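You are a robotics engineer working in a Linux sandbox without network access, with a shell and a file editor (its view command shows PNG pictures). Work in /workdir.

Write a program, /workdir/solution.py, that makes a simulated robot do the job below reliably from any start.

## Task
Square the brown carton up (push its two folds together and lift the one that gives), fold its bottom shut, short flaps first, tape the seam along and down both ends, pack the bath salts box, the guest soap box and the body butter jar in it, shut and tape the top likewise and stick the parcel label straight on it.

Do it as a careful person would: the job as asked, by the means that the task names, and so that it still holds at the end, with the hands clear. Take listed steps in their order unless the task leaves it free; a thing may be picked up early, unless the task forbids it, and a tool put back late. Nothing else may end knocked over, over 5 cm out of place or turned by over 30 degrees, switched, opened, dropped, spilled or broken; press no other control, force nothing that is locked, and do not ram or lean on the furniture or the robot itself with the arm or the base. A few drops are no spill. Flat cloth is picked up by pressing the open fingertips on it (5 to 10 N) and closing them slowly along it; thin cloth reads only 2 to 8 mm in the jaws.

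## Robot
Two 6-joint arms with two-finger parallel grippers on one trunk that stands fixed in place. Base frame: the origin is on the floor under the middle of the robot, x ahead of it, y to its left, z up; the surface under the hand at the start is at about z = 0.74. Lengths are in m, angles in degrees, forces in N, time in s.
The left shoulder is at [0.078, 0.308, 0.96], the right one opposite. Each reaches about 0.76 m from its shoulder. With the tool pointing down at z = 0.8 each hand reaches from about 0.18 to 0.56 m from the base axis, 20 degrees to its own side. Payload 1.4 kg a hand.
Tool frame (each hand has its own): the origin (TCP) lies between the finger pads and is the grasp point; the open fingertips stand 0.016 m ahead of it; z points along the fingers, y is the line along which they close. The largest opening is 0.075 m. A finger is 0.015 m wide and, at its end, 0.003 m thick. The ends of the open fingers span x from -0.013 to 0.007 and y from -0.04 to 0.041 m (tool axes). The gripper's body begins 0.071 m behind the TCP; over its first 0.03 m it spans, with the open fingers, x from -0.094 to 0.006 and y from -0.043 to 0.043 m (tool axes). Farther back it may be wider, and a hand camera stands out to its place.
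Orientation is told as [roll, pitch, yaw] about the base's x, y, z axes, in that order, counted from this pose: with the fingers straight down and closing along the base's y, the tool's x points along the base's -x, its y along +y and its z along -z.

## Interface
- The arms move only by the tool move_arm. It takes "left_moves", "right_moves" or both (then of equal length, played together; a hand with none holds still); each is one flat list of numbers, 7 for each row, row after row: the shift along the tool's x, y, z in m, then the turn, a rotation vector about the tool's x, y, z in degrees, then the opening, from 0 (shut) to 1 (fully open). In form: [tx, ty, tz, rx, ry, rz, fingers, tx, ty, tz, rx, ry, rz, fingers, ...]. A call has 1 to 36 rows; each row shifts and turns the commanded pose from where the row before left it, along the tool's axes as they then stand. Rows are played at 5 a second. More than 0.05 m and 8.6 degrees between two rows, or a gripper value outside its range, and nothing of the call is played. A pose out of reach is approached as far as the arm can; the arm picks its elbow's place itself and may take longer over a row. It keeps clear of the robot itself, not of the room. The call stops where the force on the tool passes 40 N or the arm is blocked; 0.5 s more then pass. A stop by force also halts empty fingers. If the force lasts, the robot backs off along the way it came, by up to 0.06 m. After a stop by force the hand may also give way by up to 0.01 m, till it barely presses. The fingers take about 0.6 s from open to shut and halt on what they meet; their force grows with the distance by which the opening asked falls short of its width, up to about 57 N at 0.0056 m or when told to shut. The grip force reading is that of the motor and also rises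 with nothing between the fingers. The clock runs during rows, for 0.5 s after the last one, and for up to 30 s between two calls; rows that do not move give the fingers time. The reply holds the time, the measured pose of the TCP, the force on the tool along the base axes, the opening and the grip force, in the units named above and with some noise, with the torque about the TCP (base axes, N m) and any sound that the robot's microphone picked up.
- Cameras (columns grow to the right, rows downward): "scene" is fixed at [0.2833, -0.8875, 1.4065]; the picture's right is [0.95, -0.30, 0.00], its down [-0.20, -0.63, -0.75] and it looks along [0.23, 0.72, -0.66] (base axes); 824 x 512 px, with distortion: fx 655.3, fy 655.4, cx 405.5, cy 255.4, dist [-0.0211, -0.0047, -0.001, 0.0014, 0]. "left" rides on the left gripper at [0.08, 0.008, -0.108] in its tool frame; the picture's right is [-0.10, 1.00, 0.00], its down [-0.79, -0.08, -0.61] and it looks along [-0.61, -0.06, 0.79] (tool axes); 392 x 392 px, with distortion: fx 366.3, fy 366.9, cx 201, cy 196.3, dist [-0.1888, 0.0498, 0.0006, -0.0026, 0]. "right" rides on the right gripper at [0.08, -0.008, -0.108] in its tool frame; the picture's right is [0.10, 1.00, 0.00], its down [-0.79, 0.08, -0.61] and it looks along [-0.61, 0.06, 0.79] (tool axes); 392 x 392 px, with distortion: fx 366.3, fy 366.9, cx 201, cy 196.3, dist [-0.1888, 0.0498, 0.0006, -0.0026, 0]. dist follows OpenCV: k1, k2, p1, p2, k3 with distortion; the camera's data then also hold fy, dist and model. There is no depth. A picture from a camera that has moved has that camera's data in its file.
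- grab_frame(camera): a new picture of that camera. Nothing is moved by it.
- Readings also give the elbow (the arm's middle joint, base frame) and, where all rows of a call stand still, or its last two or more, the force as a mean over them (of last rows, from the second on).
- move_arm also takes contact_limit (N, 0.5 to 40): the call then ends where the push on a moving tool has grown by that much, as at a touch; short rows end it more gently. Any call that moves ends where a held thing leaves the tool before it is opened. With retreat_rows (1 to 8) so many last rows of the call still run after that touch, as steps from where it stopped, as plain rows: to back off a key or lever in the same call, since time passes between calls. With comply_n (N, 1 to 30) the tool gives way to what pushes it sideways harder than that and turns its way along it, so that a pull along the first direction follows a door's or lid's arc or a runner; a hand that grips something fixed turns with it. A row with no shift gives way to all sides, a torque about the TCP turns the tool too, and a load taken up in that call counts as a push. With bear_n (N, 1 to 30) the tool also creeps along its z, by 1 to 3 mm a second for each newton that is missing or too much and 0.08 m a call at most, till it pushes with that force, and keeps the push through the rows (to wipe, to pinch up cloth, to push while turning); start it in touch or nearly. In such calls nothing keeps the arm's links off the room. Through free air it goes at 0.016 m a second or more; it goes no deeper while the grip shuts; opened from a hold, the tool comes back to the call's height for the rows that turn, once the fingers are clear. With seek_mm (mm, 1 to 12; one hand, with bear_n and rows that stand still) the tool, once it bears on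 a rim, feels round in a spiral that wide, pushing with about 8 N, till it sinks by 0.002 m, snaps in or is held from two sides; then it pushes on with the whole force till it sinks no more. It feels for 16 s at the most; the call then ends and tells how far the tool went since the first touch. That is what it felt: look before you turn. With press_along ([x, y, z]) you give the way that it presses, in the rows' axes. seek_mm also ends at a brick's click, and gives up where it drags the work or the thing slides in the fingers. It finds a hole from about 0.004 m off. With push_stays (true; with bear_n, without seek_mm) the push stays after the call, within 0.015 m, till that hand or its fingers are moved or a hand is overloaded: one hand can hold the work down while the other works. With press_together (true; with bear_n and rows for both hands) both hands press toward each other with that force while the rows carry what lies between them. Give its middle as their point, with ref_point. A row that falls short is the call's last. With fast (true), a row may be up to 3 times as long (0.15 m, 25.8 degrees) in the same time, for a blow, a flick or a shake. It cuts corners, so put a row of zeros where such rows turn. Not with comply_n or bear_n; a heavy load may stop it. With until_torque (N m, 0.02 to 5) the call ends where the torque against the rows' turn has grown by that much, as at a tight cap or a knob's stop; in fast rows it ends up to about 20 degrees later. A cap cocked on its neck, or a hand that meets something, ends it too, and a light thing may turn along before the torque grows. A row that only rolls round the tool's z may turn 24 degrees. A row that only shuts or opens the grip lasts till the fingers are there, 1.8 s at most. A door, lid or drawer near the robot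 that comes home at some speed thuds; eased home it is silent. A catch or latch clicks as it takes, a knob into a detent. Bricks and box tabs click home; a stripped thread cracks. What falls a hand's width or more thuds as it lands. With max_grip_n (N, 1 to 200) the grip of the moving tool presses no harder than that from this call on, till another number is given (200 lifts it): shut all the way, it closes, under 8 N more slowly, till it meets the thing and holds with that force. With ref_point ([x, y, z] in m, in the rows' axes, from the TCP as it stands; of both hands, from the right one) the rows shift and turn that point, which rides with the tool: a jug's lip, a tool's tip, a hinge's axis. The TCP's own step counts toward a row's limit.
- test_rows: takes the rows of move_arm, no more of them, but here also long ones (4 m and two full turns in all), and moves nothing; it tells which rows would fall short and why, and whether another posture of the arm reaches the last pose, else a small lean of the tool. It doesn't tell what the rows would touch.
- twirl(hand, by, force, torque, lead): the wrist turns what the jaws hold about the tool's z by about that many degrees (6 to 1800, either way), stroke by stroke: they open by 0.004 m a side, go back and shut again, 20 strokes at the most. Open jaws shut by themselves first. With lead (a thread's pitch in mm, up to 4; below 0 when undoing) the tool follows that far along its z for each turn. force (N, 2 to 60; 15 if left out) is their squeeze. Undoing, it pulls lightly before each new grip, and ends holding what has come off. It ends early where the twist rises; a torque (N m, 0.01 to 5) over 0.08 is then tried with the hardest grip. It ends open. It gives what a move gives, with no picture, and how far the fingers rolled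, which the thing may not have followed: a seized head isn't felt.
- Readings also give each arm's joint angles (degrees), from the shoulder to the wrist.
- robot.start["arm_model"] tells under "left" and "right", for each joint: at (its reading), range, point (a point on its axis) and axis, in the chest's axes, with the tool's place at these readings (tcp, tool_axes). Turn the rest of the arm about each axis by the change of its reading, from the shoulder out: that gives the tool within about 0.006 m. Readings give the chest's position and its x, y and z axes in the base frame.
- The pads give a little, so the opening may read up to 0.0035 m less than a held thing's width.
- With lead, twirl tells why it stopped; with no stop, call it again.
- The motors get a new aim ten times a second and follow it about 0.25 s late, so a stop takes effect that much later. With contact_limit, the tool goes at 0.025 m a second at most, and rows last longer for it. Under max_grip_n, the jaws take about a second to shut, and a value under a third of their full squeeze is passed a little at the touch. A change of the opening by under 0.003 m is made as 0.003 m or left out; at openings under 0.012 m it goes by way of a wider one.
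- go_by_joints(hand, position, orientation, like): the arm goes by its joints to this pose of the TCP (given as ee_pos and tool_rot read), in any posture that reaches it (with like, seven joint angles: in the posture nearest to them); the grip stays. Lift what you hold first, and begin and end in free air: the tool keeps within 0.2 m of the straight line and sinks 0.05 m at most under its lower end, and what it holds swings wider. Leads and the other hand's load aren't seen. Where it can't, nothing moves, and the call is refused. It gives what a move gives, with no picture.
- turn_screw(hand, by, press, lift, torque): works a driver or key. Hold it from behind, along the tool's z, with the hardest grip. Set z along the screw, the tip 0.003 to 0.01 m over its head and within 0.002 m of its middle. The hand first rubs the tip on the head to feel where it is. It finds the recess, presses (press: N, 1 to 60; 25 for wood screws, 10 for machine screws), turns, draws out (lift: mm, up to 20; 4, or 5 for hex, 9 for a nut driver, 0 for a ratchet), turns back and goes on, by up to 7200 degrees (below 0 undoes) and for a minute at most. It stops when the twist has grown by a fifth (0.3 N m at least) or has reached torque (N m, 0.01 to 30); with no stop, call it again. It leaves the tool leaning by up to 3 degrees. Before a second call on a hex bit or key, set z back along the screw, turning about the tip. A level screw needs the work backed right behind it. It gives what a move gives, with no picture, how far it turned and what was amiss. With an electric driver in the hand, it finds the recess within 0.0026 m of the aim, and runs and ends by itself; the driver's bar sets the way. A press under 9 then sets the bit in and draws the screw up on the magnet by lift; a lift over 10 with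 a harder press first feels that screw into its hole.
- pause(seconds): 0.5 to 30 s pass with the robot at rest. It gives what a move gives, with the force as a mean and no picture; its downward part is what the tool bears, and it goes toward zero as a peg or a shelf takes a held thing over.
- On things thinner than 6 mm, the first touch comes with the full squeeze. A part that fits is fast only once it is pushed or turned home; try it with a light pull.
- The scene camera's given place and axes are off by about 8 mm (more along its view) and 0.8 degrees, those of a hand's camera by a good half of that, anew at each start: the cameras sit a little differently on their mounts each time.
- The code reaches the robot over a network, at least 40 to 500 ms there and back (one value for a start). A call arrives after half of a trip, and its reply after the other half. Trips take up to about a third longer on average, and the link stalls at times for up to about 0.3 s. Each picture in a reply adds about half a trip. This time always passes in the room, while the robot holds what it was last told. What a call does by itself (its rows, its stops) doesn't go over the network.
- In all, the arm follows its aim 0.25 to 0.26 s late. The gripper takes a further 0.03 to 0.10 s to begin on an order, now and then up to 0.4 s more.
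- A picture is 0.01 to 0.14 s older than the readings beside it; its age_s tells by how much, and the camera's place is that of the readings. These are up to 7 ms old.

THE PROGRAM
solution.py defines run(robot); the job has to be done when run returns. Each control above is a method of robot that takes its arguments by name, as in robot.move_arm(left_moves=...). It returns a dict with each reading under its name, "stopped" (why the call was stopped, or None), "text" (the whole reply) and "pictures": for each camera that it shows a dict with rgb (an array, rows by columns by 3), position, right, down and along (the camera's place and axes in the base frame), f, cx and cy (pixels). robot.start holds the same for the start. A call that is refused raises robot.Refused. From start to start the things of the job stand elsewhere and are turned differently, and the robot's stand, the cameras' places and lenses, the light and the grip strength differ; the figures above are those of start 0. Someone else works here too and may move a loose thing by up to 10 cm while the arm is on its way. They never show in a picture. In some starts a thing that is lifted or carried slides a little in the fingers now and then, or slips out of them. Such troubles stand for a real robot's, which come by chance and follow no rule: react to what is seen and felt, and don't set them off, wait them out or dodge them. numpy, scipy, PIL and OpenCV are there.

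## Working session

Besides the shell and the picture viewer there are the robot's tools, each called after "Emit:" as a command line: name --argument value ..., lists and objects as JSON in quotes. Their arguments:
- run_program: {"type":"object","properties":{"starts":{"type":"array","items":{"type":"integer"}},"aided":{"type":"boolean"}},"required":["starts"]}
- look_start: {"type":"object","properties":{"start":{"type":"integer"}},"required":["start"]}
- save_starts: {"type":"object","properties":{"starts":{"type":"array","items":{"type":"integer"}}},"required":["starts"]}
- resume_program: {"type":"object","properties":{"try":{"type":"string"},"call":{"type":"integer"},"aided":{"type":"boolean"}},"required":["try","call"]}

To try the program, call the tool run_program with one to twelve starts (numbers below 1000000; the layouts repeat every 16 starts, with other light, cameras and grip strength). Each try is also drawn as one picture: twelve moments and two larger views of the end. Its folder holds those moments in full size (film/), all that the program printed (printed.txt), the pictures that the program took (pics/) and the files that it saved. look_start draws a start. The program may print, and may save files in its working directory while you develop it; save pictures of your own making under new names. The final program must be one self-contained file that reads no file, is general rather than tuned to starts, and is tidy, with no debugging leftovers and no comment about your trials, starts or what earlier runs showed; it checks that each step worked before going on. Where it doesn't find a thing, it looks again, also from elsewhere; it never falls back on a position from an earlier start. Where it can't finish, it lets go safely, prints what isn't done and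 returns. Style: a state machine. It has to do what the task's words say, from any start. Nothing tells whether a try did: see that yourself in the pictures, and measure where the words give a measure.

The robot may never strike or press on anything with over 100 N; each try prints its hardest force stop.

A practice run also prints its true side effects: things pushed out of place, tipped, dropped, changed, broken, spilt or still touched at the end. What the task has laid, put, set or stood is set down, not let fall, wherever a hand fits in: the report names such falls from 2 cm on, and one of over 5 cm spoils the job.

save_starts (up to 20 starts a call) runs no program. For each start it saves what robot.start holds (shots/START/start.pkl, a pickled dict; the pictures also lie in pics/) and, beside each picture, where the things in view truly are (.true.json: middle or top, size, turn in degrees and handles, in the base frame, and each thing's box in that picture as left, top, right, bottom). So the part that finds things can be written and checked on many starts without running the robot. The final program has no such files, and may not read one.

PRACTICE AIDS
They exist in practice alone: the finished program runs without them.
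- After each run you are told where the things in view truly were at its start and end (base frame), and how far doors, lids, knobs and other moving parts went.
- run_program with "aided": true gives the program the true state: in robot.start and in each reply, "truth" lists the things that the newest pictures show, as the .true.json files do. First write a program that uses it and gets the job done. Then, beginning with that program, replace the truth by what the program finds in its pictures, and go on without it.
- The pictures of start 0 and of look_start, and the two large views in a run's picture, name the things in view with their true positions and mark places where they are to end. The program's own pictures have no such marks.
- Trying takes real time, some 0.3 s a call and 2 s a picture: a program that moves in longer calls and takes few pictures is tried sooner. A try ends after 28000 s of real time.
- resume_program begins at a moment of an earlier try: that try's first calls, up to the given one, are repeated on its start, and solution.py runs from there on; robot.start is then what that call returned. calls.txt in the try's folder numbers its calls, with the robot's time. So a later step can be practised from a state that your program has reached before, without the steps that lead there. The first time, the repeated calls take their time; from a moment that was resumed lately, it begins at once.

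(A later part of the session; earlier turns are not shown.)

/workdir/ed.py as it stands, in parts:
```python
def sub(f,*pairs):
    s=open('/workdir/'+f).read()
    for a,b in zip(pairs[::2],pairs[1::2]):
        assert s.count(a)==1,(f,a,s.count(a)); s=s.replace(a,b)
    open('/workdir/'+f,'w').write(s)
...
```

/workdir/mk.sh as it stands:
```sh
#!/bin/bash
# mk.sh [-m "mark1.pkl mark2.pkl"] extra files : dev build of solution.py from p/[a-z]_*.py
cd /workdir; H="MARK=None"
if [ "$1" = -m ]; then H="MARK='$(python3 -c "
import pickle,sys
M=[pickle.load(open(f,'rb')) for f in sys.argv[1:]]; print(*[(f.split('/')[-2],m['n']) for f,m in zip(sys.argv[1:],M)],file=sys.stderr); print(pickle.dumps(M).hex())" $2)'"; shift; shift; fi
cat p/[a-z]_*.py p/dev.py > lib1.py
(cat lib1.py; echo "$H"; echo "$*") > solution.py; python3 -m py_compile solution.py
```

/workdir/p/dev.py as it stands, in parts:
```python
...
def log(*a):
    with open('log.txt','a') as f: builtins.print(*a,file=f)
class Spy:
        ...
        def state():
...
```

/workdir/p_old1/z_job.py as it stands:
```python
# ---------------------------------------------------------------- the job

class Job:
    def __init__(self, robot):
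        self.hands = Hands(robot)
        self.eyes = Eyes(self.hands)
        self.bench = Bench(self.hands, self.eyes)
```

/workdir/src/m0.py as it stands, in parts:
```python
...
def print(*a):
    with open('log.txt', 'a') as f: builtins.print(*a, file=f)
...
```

```bash
cd /workdir && wc -l p/*.py && cat p/z_job.py && cat p/dev.py
```

```text
    76 p/a_geometry.py
   180 p/b_kinematics.py
   229 p/c_motion.py
   248 p/d_vision.py
   123 p/dev.py
   155 p/e_things.py
   200 p/f_eyes.py
   149 p/g_survey.py
   173 p/h_square.py
   153 p/i_flaps.py
   145 p/j_tape.py
   128 p/k_pack.py
   107 p/l_label.py
   209 p/z_job.py
  2275 total
# ---------------------------------------------------------------- the job

PATIENCE = 10
TASKS = {'bottom': 'shutting and taping the bottom', 'top': 'shutting and taping the top', 'gun': 'putting the tape gun back',
         'label': 'sticking the label on'}


class Job:
    """A state machine. Each state does one step; `judge` then looks at what came of it and chooses the next."""

    def __init__(self, robot):
        self.hands = Hands(robot)
        self.eyes = Eyes(self.hands)
        self.bench = Bench(self.hands, self.eyes)
        self.arms = (self.hands.left, self.hands.right)
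        self.to_pack = ['jar', 'soap', 'salts']
        self.undone = list(TASKS)
        self.gun_turned, self.goal, self.tries = False, None, collections.Counter()

    def run(self, state):
        while state:
            attempt = (state, len(self.undone), len(self.to_pack))
            self.tries[attempt] += 1
            if state != self.judge and self.tries[attempt] > PATIENCE:
                state = self.give_up
            try:
                state = state()
            except (Trouble, ValueError, self.hands.robot.Refused) as trouble:
                print(state.__name__ + ':', trouble)
                state = None if state == self.give_up else self.recover

    def survey(self):
        self.bench.survey()
        return self.square

    def judge(self):
        for arm in self.arms:
            arm.idle = True
        carton = self.bench.see_carton()
        if carton.lying:
            return self.turn_over if carton.lower else self.square if carton.skew < 72 else self.stand
        if carton.lower and self.to_pack:
            return self.shift if self.misplaced(self.packing_place(), 0.04, 12) else self.pack
        if carton.shut:
            return self.judge_tape(carton)
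        near_flap, right_flap, far_flap, left_flap = carton.flaps
        if self.misplaced(self.bench.work_place(0.155), 0.02 if far_flap < 30 else 0.04, 8):
            return self.shift
        if far_flap < 30:
            return self.short_flaps if min(left_flap, right_flap) < 42 else self.far_flap
        return self.near_flap if near_flap < 30 else self.tape

    def judge_tape(self, carton):
        """Each strip covers the right end and half of the seam."""
        bench, half = self.bench, dots(np.linspace(0.006, 0.114, 13), [0], 0.003)
        if abs(wrap(carton.yaw + 90, 180)) > 35:
            return self.spin
        if self.misplaced(bench.work_place(0.2), 0.07, 12):
            return self.shift
        views = bench.views + ([] if tape_share(bench.views, carton, END_TAPE) > 0.8 else bench.see_right_end())
        log('TAPED', *(round(tape_share(views, carton, points), 2) for points in (half, half * [-1, 1, 1], END_TAPE)))
        if tape_share(views, carton, half) < 0.95 or tape_share(views, carton, END_TAPE) < 0.8:
            return self.tape
        if tape_share(views, carton, half * [-1, 1, 1]) < 0.6:
            return self.spin
        side = 'top' if carton.lower else 'bottom'
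        if side in self.undone:
            self.undone.remove(side)
        return self.turn_over if side == 'bottom' else self.return_gun if 'gun' in self.undone else self.label

    def misplaced(self, place, distance, angle):
        self.goal, carton = place, self.bench.carton
        return norm(carton.place[:2] - place) > distance or abs(wrap(carton.yaw + 90, 180)) > angle

    def packing_place(self):
        return self.bench.work_place(max(0.18, self.bench.work_place(0)[1] + 0.23))

    def square(self):
        square_up(self.bench)
        return self.judge

    def stand(self):
        stand_up(self.bench)
        return self.judge

    def shift(self):
        carton = self.bench.carton
        (shift if carton.lower or carton.flaps[0] > 30 else drag)(self.bench, self.goal)
        return self.judge

    def short_flaps(self):
        crease_short_flaps(self.bench)
        return self.judge

    def far_flap(self):
        fold_far_flap(self.bench)
        return self.judge

    def near_flap(self):
        turn_flat(self.bench, 0)
        return self.judge

    def tape(self):
        bench = self.bench
        bench.see('gun')
        if not self.gun_turned:
            bench.homes['gun'] = bench.places['gun']
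            pick_gun(bench, backward=False)
            put_gun(bench, gun_rest(bench))
            self.gun_turned = True
            return self.tape
        pick_gun(bench, backward=True)
        bring_gun(bench)
        hold_shut(bench)
        lay_strip(bench)
        let_go(bench)
        put_gun(bench, gun_rest(bench))
        return self.judge

    def spin(self):
        spin(self.bench, self.bench.work_place(0.2))
        return self.judge

    def turn_over(self):
        turn_over(self.bench, self.packing_place())
        return self.judge

    def pack(self):
        """An item counts as packed once it is seen in the carton, or was let go there and shows nowhere else."""
        bench, name = self.bench, self.to_pack[0]
        try:
            bench.see(name)
        except NotFound:
            if not bench.carton.surrounds(bench.places[name]):
                raise
        if bench.carton.surrounds(bench.places[name]):
            del bench.places[self.to_pack.pop(0)]
            return self.judge
        pack(bench, name)
        return self.pack

    def return_gun(self):
        bench = self.bench
        bench.see('gun')
        miss = bench.places['gun'] - bench.homes['gun']
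        if norm(miss[:2]) < 0.02 and abs(miss[2]) < 10:
            self.undone.remove('gun')
            return self.judge
        pick_gun(bench, backward=False)
        put_gun(bench, bench.homes['gun'])
        return self.return_gun

    def label(self):
        if not self.hands.left.holds:
            self.bench.see('label')
            take_label(self.bench)
        lay_label(self.bench)
        return self.press_label

    def press_label(self):
        for arm in self.arms:
            arm.idle = True
        self.bench.see_carton()
        press_label(self.bench)
        self.undone.remove('label')
        return self.finish

    def finish(self):
        for arm in self.arms:
            self.hands.park(arm, self.bench.boxes())

    def give_up(self):
        """Lower what is still held till it touches, let go and get clear."""
        print('Not done:', ', '.join([TASKS[task] for task in self.undone] + ['packing the ' + name for name in self.to_pack]))
        for arm in self.arms:
            if arm.holds:
                arm.restart()
                with contextlib.suppress(Trouble):
                    self.hands.go(arm, arm.backed((TABLE - arm.tip()[2]) * UP), step=0.01, contact_limit=12)
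            if not arm.idle:
                self.hands.draw_back(arm, TABLE + 0.3)
        self.finish()

    def recover(self):
        """Put back what the hands still hold, and draw them back."""
        bench = self.bench
        for arm in self.arms:
            if arm.holds and arm.holds[0] != 'label' and arm.width < 0.01:
                bench.places[arm.holds[0]], arm.holds = np.array([*arm.p[:2], arm.holds[1][2]]), None
            if not arm.holds and not arm.idle:
                self.hands.draw_back(arm, bench.carton.rim[2] + 0.11 if bench.carton else TABLE)
        for arm in self.arms:
            if arm.holds:
                name, place, *pose = arm.holds
                arm.restart()
                self.hands.go(arm, arm.backed(0.02 * UP, 0.1 * UP), step=0.02)
                if name == 'gun':
                    put_gun(bench, place)
                elif name == 'label':
                    return self.label
                else:
                    bench.places[name] = place
                    set_down(bench, arm, name, [raised(pose[0], height) for height in (0.06, 0.015, 0)])
        return self.judge if bench.carton else self.survey


def run(robot):
    job = Job(robot)
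    job.run(job.survey)
import pickle, builtins, time
np.set_printoptions(precision=4, suppress=True, linewidth=200)
def I(a): return '('+','.join(str(int(round(x))) for x in a)+')'
def log(*a):
    with open('log.txt','a') as f: builtins.print(*a,file=f)
class Spy:
    """dev wrapper: counts and records the calls"""
    def __init__(s,robot):
        s.robot=robot; s.auto=False; s.Refused=robot.Refused; s.start=robot.start; s.n=0; s.truth={}; s.hands=None; s.drift=None; s.state=None; s.t=0; s.note(s.start,'start',{})
    def note(s,r,name,kw):
        for t in r.get('truth') or []: s.truth[t['name']]=dict(t,n=s.n)
        s.t=r.get('time',s.t)
        d={k:v for k,v in r.items() if k not in('pictures','arm_model')}
        d['pictures']={c:{k:v for k,v in p.items() if k!='rgb'} for c,p in (r.get('pictures') or {}).items()}
        if s.hands: d['cmd']={a.name:(a.command,a.goal) for a in (s.hands.left,s.hands.right)}
        pickle.dump(dict(d,n=s.n,call=name,kw=kw),open('obs.pkl','ab'))
        return r
    def __getattr__(s,name):
        def call(**kw):
            s.n+=1; r=s.note(getattr(s.robot,name)(**kw),name,kw)
            if name=='move_arm' and s.hands:
                extra=[l for l in r['text'].split('\n') if not l.startswith(('time','left_','right_','chest','left joints','right joints','stops so far'))]
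                out=[]
                for a in (s.hands.left,s.hands.right):
                    if a.name+'_moves' in kw:
                        p=np.array(r[a.name+'_ee_pos']); a.read(r); out.append(f"{a.name[0].upper()}{I(a.tip()*1000)}e{I((a.p-a.goal[0])*1000)}f{I(a.force)}w{a.width*1000:.0f}")
                if s.auto: s.grab_frame(camera='scene')
                log(f'#{s.n}',*out,cstr(true_carton(s))+tilt_of(s) if s.drift is not None and 'brown carton back wall' in s.truth else '',' | '.join(extra).replace('the force on the tool passed its limit','F').replace('(the readings are from after the stop); the commanded pose is now the measured one','')[:200])
            return r
        return call
    def mark(s,name,state):
        pickle.dump(dict(n=s.n,t=s.t,name=name,truth=s.truth,state=state),open(f'mark_{name}.pkl','wb'))
    def carton(s):
        T=s.truth; c=T.get('brown carton')
        if not c: return
        out=[f"{''.join(w[0] for w in n.split()[2:])}={t['now']:.0f}" for n,t in T.items() if n.startswith('brown carton ') and 'now' in t and abs(t['now'])>2.5]
        k=T.get('brown carton back wall',c)
        log('   carton',I((np.array(c['centre'])+k['centre'])*500),c.get('yaw'),c.get('tilt'),' '.join(sorted(out)))
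TN={'salts':'bath salts box','soap':'guest soap box','jar':'body butter jar','label':'parcel label','tray':'toiletries tray','flat':'brown carton','gun':'blue tape gun','leaflet':'carton leaflet'}
def true_place(n,T):
    t=T[TN[n]]; return np.array([*(t['handles'][0]+.0055*heading(t['yaw']) if n=='gun' else t['centre'])[:2],t['yaw']+90*(n in('label','leaflet'))])
def errs(places,T): return ' '.join(f"{n}{I([*(1000*(p-true_place(n,T))[:2]),0 if n=='jar' else wrap(p[2]-true_place(n,T)[2],180)])}" if TN[n] in T and n!='leaflet' else f'{n}@{I(p*[1000,1000,1])}' for n,p in places.items())
def freeze(job):
    h,e,b=job.hands,job.eyes,job.bench; keep=lambda o:{k:v for k,v in vars(o).items() if isinstance(v,(int,float,str,bool,dict,list,tuple,set,np.ndarray,type(None))) and k not in('views','arms')}
    return dict(arms={a.name:vars(a) for a in (h.left,h.right)},mounts={a.name:m for a,m in e.mounts.items()},scene=e.scene,errors=e.errors,given=e.given,
                bench=keep(b),carton=b.carton and vars(b.carton),job=keep(job),drift=getattr(h.robot,'drift',None) if isinstance(getattr(h.robot,'drift',None),np.ndarray) else None)
def thaw(job,s):
    h,e,b=job.hands,job.eyes,job.bench
    for a in (h.left,h.right): vars(a).update(s['arms'][a.name]); e.mounts[a]=s['mounts'][a.name]
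    e.scene,e.errors,e.given=s['scene'],s['errors'],s['given']; vars(b).update(s['bench']); vars(job).update(s['job']); h.robot.drift=s['drift']
    [vars(a).setdefault('weight',0.) for a in (h.left,h.right)]; b.carton=Carton(0,0,0); vars(b.carton).update(s['carton']); b.carton.shut=b.carton.flaps.min()>89
def frame_drift(job):
    b,T=job.bench,job.hands.robot.truth; c=b.carton; P=dict(b.places,flat=np.array([*c.place[:2],c.yaw])); N=[n for n in P if n not in('leaflet','tray','gun') and TN[n] in T]+['flat']*2
    A=np.array([complex(*true_place(n,T)[:2]) for n in N]); B=np.array([complex(*P[n][:2]) for n in N]); r=((B-B.mean())*np.conj(A-A.mean())).sum(); r/=abs(r)
    t=B.mean()-r*A.mean(); return np.array([t.real,t.imag,np.degrees(np.angle(r))])
def ours(spy,p): return rot(spy.drift[2]*UP)@np.array(p,float)+[*spy.drift[:2],0]
def true_carton(spy):
    T=spy.truth; c=T['brown carton']; f=ours(spy,c['centre']); yaw=wrap(c['yaw']+spy.drift[2]+90,180)-90; u=heading(yaw); v=heading(yaw+90)
    W={n:t for n,t in T.items() if n.startswith('brown carton ') and 'now' in t}; walls=[t for n,t in W.items() if n.endswith('wall')]; w=max(walls,key=lambda t:t['n'])
    skew=180-w['now'] if 'back' in w['name'] else w['now']; k=ours(spy,T['brown carton back wall']['centre']); d=k-f
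    flaps=[t for n,t in W.items() if n.endswith('flap')]
    if abs(d[2])>.7*norm(d-u*(d@u)) and f[2]<.76 or f[2]>.89 or skew<25:
        low=f if f[2]<k[2] else k; C=Carton(*low[:2],yaw,skew,lying=True)
    else:
        d=d*np.sign(d@v); m=(f+k)/2; C=Carton(*m[:2],yaw,math.degrees(math.atan2((d@v)*.17/.174,d@u)),lower=90*(f[2]<.83))
    lower=[]
    for t in flaps:
        p=ours(spy,t['pivot'])
        if (p-C.middle)@C.axes[:,2]>0: C.flaps[np.argmin([norm(p-C.wall(i)[0]) for i in range(4)])]=t['now']
        else: lower.append(t['now'])
    if C.lying and lower and np.mean(lower)>45: C.lower=90
    return C
def tilt_of(s):
    T=s.truth; d=np.array(T['brown carton back wall']['centre'])-T['brown carton']['centre']; v=heading(T['brown carton']['yaw']+90); v*=np.sign(v[0]); m=(np.array(T['brown carton back wall']['centre'])+T['brown carton']['centre'])/2
    return f" t{math.degrees(math.atan2(d@v,d[2])):.0f} z{m[2]*1000:.0f}"
def cstr(C): return f"{'lie' if C.lying else 'up' if C.lower else 'legs'}{I([*C.place[:2]*1000,C.yaw,C.skew])}{I(C.flaps)}"
def true_roller(b):
    spy=b.hands.robot
    if not hasattr(spy,'truth'): return ''
    t=spy.truth['blue tape gun']; c=ours(spy,t['centre']); d=unit(c-ours(spy,t['handles'][0])); n=b.hands.right.R@b.grip[1].T@UP; n=unit(n-d*(d@n))
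    X=rot(-10.25*n)@d; C=true_carton(spy); ax=np.column_stack([b.carton.u,b.carton.v,UP])
    return 'true'+I((c+0.1418*X-0.051*np.cross(n,X)-C.rim)@ax*1000)+f" lean {math.degrees(math.atan2(-X@ax[:,0],-X[2])):.0f} pitch {math.degrees(math.asin(X@ax[:,1])):.0f} age {spy.n-t['n']}"
def true_miss(b,n,p):
    spy=b.hands.robot
    if getattr(spy,'drift',None) is None: return ''
    if n=='carton':
        C=true_carton(spy); return 'miss'+I([*(p.place-C.place)[:2]*1000,wrap(p.yaw-C.yaw,180),p.skew-C.skew])+I(p.flaps-C.flaps)*(not C.lying)+('' if (p.lying,p.lower)==(C.lying,C.lower) else ' TRULY '+cstr(C))
    t=true_place(n,spy.truth); t=np.array([*ours(spy,[*t[:2],0])[:2],t[2]+spy.drift[2]]); return 'miss'+I([*(p-t)[:2]*1000,0 if n=='jar' else wrap(p[2]-t[2],180)])+f" tilt{spy.truth[TN[n]].get('tilt',0):.0f}"
def true_label(b):
    spy=b.hands.robot
    if getattr(spy,'drift',None) is None: return ''
    spy.grab_frame(camera='scene'); t=spy.truth['parcel label']; C=true_carton(spy)
    return 'label'+I((ours(spy,t['centre'])-C.rim)@C.axes*1000)+f" yaw{wrap(t['yaw']+spy.drift[2]-C.yaw+90,180):.1f} tilt{t['tilt']}"+I((np.array(t['foot_top_z'])-C.rim[2])*1000)
def in_carton(b):
    spy=b.hands.robot; C=true_carton(spy); log('IN',*[n+I((ours(spy,spy.truth[TN[n]]['centre'])-C.place)@C.axes*1000)+f"t{spy.truth[TN[n]].get('tilt',0)}" for n in ITEMS if TN[n] in spy.truth])
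def run(robot):
    global print
    import traceback
    print=lambda *a:(log('PRINT',*a),builtins.print(*[str(x)[:90] for x in a]))
    spy=Spy(robot); first='survey'
    if MARK: spy.start=dict(spy.pause(seconds=0.5),pictures={c:dict(position=[0,0,0],right=[1,0,0],down=[0,1,0],along=[0,0,1]) for c in('scene','left','right')})
    job=Job(spy); spy.hands=job.hands; spy.drift=None; count=[0]
    if MARK:
        M=min(pickle.loads(bytes.fromhex(MARK)),key=lambda m:.01*abs(m['t']-spy.t)+100*sum(norm(m['state']['arms'][a]['reading'][0]-spy.start[a+'_ee_pos']) for a in('left','right')))
        spy.truth.update({n:t for n,t in M['truth'].items() if n not in spy.truth}); thaw(job,M['state']); spy.n+=M['n']; first=FIRST or M['name'].split('-')[-1]
    def wrap_state(name):
        f=getattr(job,name)
        def state():
            if name!='survey' and job.bench.carton: spy.mark(f'{spy.n:04d}-{name}',freeze(job))
            log('==',name,spy.n,f't={spy.t:.0f}'); spy.auto=name in AUTO; count[0]+=name=='recover'
            if name in STOP or count[0]>TROUBLES: log('HALT'); spy.grab_frame(camera='scene'); return None
            try: nxt=f()
            except Trouble: spy.grab_frame(camera='scene'); raise
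            if name=='survey' and spy.truth: spy.drift=frame_drift(job); log('RES',errs(job.bench.places,spy.truth),spy.drift)
            if name=='judge' and job.bench.carton.lower and len(job.to_pack)<3 and not job.bench.carton.flaps.max()>30 and spy.drift is not None: in_carton(job.bench)
            if name=='finish': log('END',true_label(job.bench))
            return nxt
        state.__name__=name; setattr(job,name,state)
    for name in STATES: wrap_state(name)
    try: job.run(getattr(job,first))
    except Exception: log('CRASH',traceback.format_exc()); raise
STATES='survey judge square stand shift short_flaps far_flap near_flap tape spin turn_over pack return_gun label press_label finish recover give_up'.split()
FIRST=None; AUTO=(); STOP=(); TROUBLES=4
```

```bash
cd /workdir && cat > /tmp/e.py <<'EOF'
from ed import *
sub('p/z_job.py',"attempt = (state, len","attempt = (state.__name__, len")
sub('p/dev.py',"except Exception: log('CRASH',traceback.format_exc()); raise","except Exception as e: log('CRASH',traceback.format_exc()); builtins.print('CRASH',repr(e)[:100])")
EOF
cat ed.py; PYTHONPATH=. python3 /tmp/e.py; ./mk.sh "TROUBLES=5"; cat p/a_geometry.py p/c_motion.py
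```

```text
def sub(f,*pairs):
    s=open('/workdir/'+f).read()
    for a,b in zip(pairs[::2],pairs[1::2]):
        assert s.count(a)==1,(f,a,s.count(a)); s=s.replace(a,b)
    open('/workdir/'+f,'w').write(s)
def cut(f,a,b,new):
    """replace from a up to (not including) b; b=None: to the end"""
    s=open('/workdir/'+f).read(); assert s.count(a)==1,(f,a,s.count(a)); i=s.index(a); j=len(s) if b is None else s.index(b,i+1)
    open('/workdir/'+f,'w').write(s[:i]+new+s[j:])
import collections
import contextlib
import copy
import itertools
import math

import cv2
import numpy as np
from scipy.optimize import least_squares
from scipy.spatial.transform import Rotation

# ---------------------------------------------------------------- geometry

UP = np.array([0.0, 0.0, 1.0])
DOWN = np.diag([-1.0, 1.0, -1.0])
TABLE = 0.74


def sind(a):
    return math.sin(math.radians(a))


def cosd(a):
    return math.cos(math.radians(a))


def norm(v):
    return float(np.linalg.norm(v))


def unit(v):
    return np.asarray(v, float) / norm(v)


def cross(a, b):
    return np.array([a[1] * b[2] - a[2] * b[1], a[2] * b[0] - a[0] * b[2], a[0] * b[1] - a[1] * b[0]], float)


def heading(a):
    return np.array([cosd(a), sind(a), 0.0])


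def bearing(v):
    return math.degrees(math.atan2(v[1], v[0]))


def wrap(a, period=360):
    return (a + period / 2) % period - period / 2


def rot(v):
    return cv2.Rodrigues(np.radians(np.asarray(v, float)))[0]


def rotvec(R):
    return np.degrees(Rotation.from_matrix(R).as_rotvec())


def aim(z, y=None, x=None):
    """Tool axes from the fingers' direction and either the closing line or the camera's side."""
    z = unit(z)
    y = cross(z, x) if y is None else np.asarray(y, float)
    y = unit(y - z * (z @ y))
    return np.column_stack([cross(y, z), y, z])


class Box:
    def __init__(self, centre, axes, half):
        self.centre, self.half = np.asarray(centre, float), np.asarray(half, float)
        self.axes = rot(axes * UP) if np.isscalar(axes) else axes

    def distance(self, points):
        d = np.abs((points - self.centre) @ self.axes) - self.half
        return np.sqrt((np.maximum(d, 0) ** 2).sum(-1)) + np.minimum(d.max(-1), 0)


# ---------------------------------------------------------------- moving

PARKED = np.array([-15.0, 8, 85, 75, 90, 0])


class Trouble(Exception):
    """A step did not go as it should."""


class NoWay(Trouble):
    """An arm finds no way through free air."""


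class Stopped(Trouble):
    """The robot ended a move by itself."""


class Slipped(Stopped):
    """What the fingers held has become thinner or is gone."""


def axes_from_reading(angles):
    return Rotation.from_euler('xyz', angles, degrees=True).as_matrix() @ DOWN


def raised(pose, height):
    return (pose[0] + height * UP, *pose[1:])


class Arm:
    def __init__(self, side, reply):
        self.side, self.name = side, 'left' if side == LEFT else 'right'
        self.load, self.weight, self.idle, self.holds = np.zeros((0, 4)), 0.0, True, None
        self.errors, self.trim = np.zeros(ARM_ERRORS), np.zeros(6)
        self.read(reply)
        self.opening = min(self.width / 0.075, 1.0)
        self.restart()

    def read(self, reply):
        self.reading = np.array(reply[self.name + '_ee_pos']), axes_from_reading(reply[self.name + '_tool_rot'])
        self.force, self.torque = (np.array(reply[self.name + key]) for key in ('_wrist_force', '_torque'))
        self.width = reply[self.name + '_gripper_width']
        self.joints = inverse(self.side, *self.reading)
        self.p, self.R = calibrated(self.side, self.joints, self.errors)

    def restart(self):
        self.command, self.trim = self.reading, np.zeros(6)
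        self.goal = (self.p, self.R, self.opening)

    def correct(self, errors):
        self.errors = errors
        self.p, self.R = calibrated(self.side, self.joints, errors)
        self.goal = (*calibrated(self.side, inverse(self.side, *self.command) - self.trim, errors), self.opening)

    def joints_for(self, p, R):
        """The joint readings at which the tool truly has this pose."""
        R = R @ rot(-0.4 * self.errors[-3:])
        joints = inverse(self.side, p - R @ (0.005 * self.errors[-6:-3]), R)
        return joints - self.errors[:-6] @ bending(self.side, joints)

    def command_for(self, p, R):
        joints = self.joints_for(p, R) + self.trim
        if self.weight:
            joints = joints + give(self.side, joints, self.weight * UP, self.load[0, :3])
        places, axes, _ = forward(self.side, joints.clip(JOINT_LOW, JOINT_HIGH))
        return places[0], axes[0]

    def shape(self, opening=None):
        return np.vstack([hand_balls(self.opening if opening is None else opening), self.load])

    def balls(self, pose=None):
        p, R, opening = pose or (self.p, self.R, self.opening)
        return arm_balls(self.side, inverse(self.side, p, R), self.shape(opening))

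    def tip(self, offset=TIP):
        return self.p + self.R @ offset

    def lacks(self, p, R, hand, boxes, other=None, gap=0.012):
        """By how much each joint and each part of the arm comes too near to its limit; 2 counts as a degree or 4 mm."""
        joints = inverse(self.side, p, R)
        room = clearance(self.side, joints, hand, boxes, other)
        return np.concatenate([2 * np.maximum(4 - slack(joints - 2 * self.errors[:6]), 0).ravel(),
                               500 * np.maximum(gap - room, 0).ravel()])

    def margin(self, p, R, hand, boxes, other=None):
        """For many poses: the room round the arm, or less where a joint is near its limit."""
        p, R = np.broadcast_arrays(p[..., None], R)
        joints = inverse(self.side, p[..., 0].reshape(-1, 3), R.reshape(-1, 3, 3))
        room = 0.004 * (slack(joints - 2 * self.errors[:6]).min(1) - 1.5)
        fine = room > 0
        if fine.any():
            room[fine] = np.minimum(room[fine], clearance(self.side, joints[fine], hand, boxes, other).min(1))
        return np.where(fine, room, room - 0.05).reshape(R.shape[:-2])

    def can(self, p, R, opening, boxes):
        return self.margin(p, R, np.vstack([hand_balls(opening, tips=False), self.load]), boxes) > 0.01

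    def backed(self, *shifts, boxes=(), opening=None):
        """Poses with the fingertips shifted from where they are, the hand leaning as far as its reach needs."""
        return self.fit([self.tip() + shift for shift in shifts], self.R, TIP, self.opening if opening is None else opening, boxes)

    def pressing(self, pose, force, at=TIP):
        """What to ask of the soft joints for the hand to have this pose while its point `at` pushes with this force."""
        joints = inverse(self.side, *pose[:2])
        places, axes, _ = forward(self.side, joints + give(self.side, joints, force, at))
        return places[0], axes[0], pose[2]

    def fit(self, points, wishes, offset=TIP, opening=0.0, boxes=(), weight=1.0, other=None, gap=0.012):
        """Poses, in reach and clear, that have the hand's point `offset` at the points and are nearest to the wished axes."""
        hand, poses, turn = np.vstack([hand_balls(opening, tips=False), self.load]), [], np.zeros(3)
        for point, wish in zip(points, np.broadcast_to(wishes, (len(points), 3, 3))):
            def cost(x):
                R = wish @ rot(x)
                return np.concatenate([0.1 * x * weight, self.lacks(point - R @ offset, R, hand, boxes, other, gap)])

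            turn = least_squares(cost, turn, x_scale=10, max_nfev=40, ftol=1e-3).x
            poses.append((point - wish @ rot(turn) @ offset, wish @ rot(turn), opening))
        return poses


class Hands:
    def __init__(self, robot):
        self.robot = robot
        self.left, self.right = Arm(LEFT, robot.start), Arm(RIGHT, robot.start)
        self.heard = ''

    def other(self, arm):
        return self.right if arm is self.left else self.left

    def take(self, reply):
        for arm in (self.left, self.right):
            if arm.name + '_ee_pos' in reply:
                arm.read(reply)
        self.heard += ' '.join(line for line in reply['text'].split('\n') if 'heard' in line)
        return reply

    def wait(self, seconds):
        self.take(self.robot.pause(seconds=seconds))

    def move(self, left=None, right=None, step=0.04, turn=7.5, **options):
        """Straight lines through way points (place, axes, opening); None keeps a part, and both hands keep pace."""
        ways = {arm: way if isinstance(way, list) else [way]
                for arm, way in ((self.left, left), (self.right, right)) if way is not None}
        poses = {arm: [arm.goal] for arm in ways}
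        for points in zip(*ways.values()):
            legs = []
            for arm, point in zip(ways, points):
                last = poses[arm][-1]
                p, R, opening = (old if new is None else new for old, new in zip(last, (*point, None, None)))
                legs.append((last, p - last[0], rotvec(last[1].T @ R), opening))
            count = max(1, *(math.ceil(max(norm(shift) / step, norm(spin) / turn)) for _, shift, spin, _ in legs))
            for arm, (last, shift, spin, opening) in zip(ways, legs):
                poses[arm] += [(last[0] + shift * i / count, last[1] @ rot(spin * i / count), opening)
                               for i in range(1, count + 1)]
        for first in range(1, len(poses[arm]), 30):
            self.play({arm: poses[arm][first:first + 30] for arm in ways}, options)

    def play(self, poses, options):
        moves = {}
        for arm, rows in poses.items():
            moves[arm.name + '_moves'] = flat = []
            arm.idle = False
            for p, R, opening in rows:
                (p0, R0), (p1, R1) = arm.command, arm.command_for(p, R)
                shift, spin = R0.T @ (p1 - p0), rotvec(R0.T @ R1)
                shift, spin = shift / max(1, norm(shift) / 0.0495), spin / max(1, norm(spin) / 8.5)
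                flat += [float(x) for x in (*shift, *spin, opening)]
                arm.command, arm.goal, arm.opening = (p0 + R0 @ shift, R0 @ rot(spin)), (p, R, opening), opening
        reply = self.take(self.robot.move_arm(**moves, **options))
        if reply['stopped'] or 'out of reach' in reply['text']:
            for arm in poses:
                arm.restart()
            if not reply['stopped']:
                raise Trouble('a pose was out of reach')
            raise (Slipped if 'left the tool' in reply['stopped'] else Stopped)(reply['stopped'])

    def go(self, arm, way, **options):
        self.move(**{arm.name: way}, **options)

    def route(self, arm, pose, boxes):
        """Way points to the pose through free air."""
        p, R, opening = pose
        joints = inverse(arm.side, *arm.goal[:2])
        knots, hit = plan_route(arm.side, joints, inverse(arm.side, p, R), arm.shape(max(opening, arm.opening)), boxes,
                                self.other(arm).balls())
        if hit > 0.008:
            raise NoWay('no clear way for the ' + arm.name + ' arm')
        places, axes, _ = forward(arm.side, np.vstack([np.linspace(a, b, 40) for a, b in zip([joints, *knots], knots)]))
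        way, last = [], 0
        for i in range(1, len(places) - 1):
            if norm(places[i + 1] - places[last]) > 0.04 or (axes[i + 1] * axes[last]).sum() < 1 + 2 * cosd(7.5):
                way.append((places[i], axes[i], opening))
                last = i
        return way + [pose]

    def travel(self, arm, way, boxes):
        """Through free air to the first pose of the way, and straight on to the others; an idle arm makes room."""
        other, arm.trim = self.other(arm), np.zeros(6)
        if other.idle:
            self.park(other, boxes)
        self.go(arm, self.route(arm, way[0], boxes) + way[1:])

    def park(self, arm, boxes):
        places, axes, _ = forward(arm.side, PARKED)
        if norm(places[0] - arm.p) > 0.04:
            arm.trim = np.zeros(6)
            self.go(arm, self.route(arm, (places[0], axes[0], arm.opening), boxes))
        arm.idle = True

    def draw_back(self, arm, height):
        """Let go and get clear after a step that failed."""
        arm.restart()
        arm.load, arm.weight = arm.load[:0], 0.0
        opening = min(arm.width / 0.075 + 0.2 * (arm.width > 0.001), 1.0)
        back = 0.02 * UP - 0.04 * arm.R[:, 2]
        with contextlib.suppress(Trouble):
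            self.go(arm, [(None, None, opening)] * 3, max_grip_n=200)
        with contextlib.suppress(Trouble):
            self.go(arm, arm.backed(back, back + np.clip(height - arm.p[2], 0.05, 0.17) * UP), step=0.02)
        arm.idle = True

    def settle(self, *arms):
        """Make up for what the soft joints stay behind their command."""
        self.wait(0.5)
        for arm in arms:
            arm.trim = arm.trim + np.clip(arm.joints_for(*arm.goal[:2]) - arm.joints, -4, 4)
        self.move(**{arm.name: [arm.goal] * 2 for arm in arms})
```

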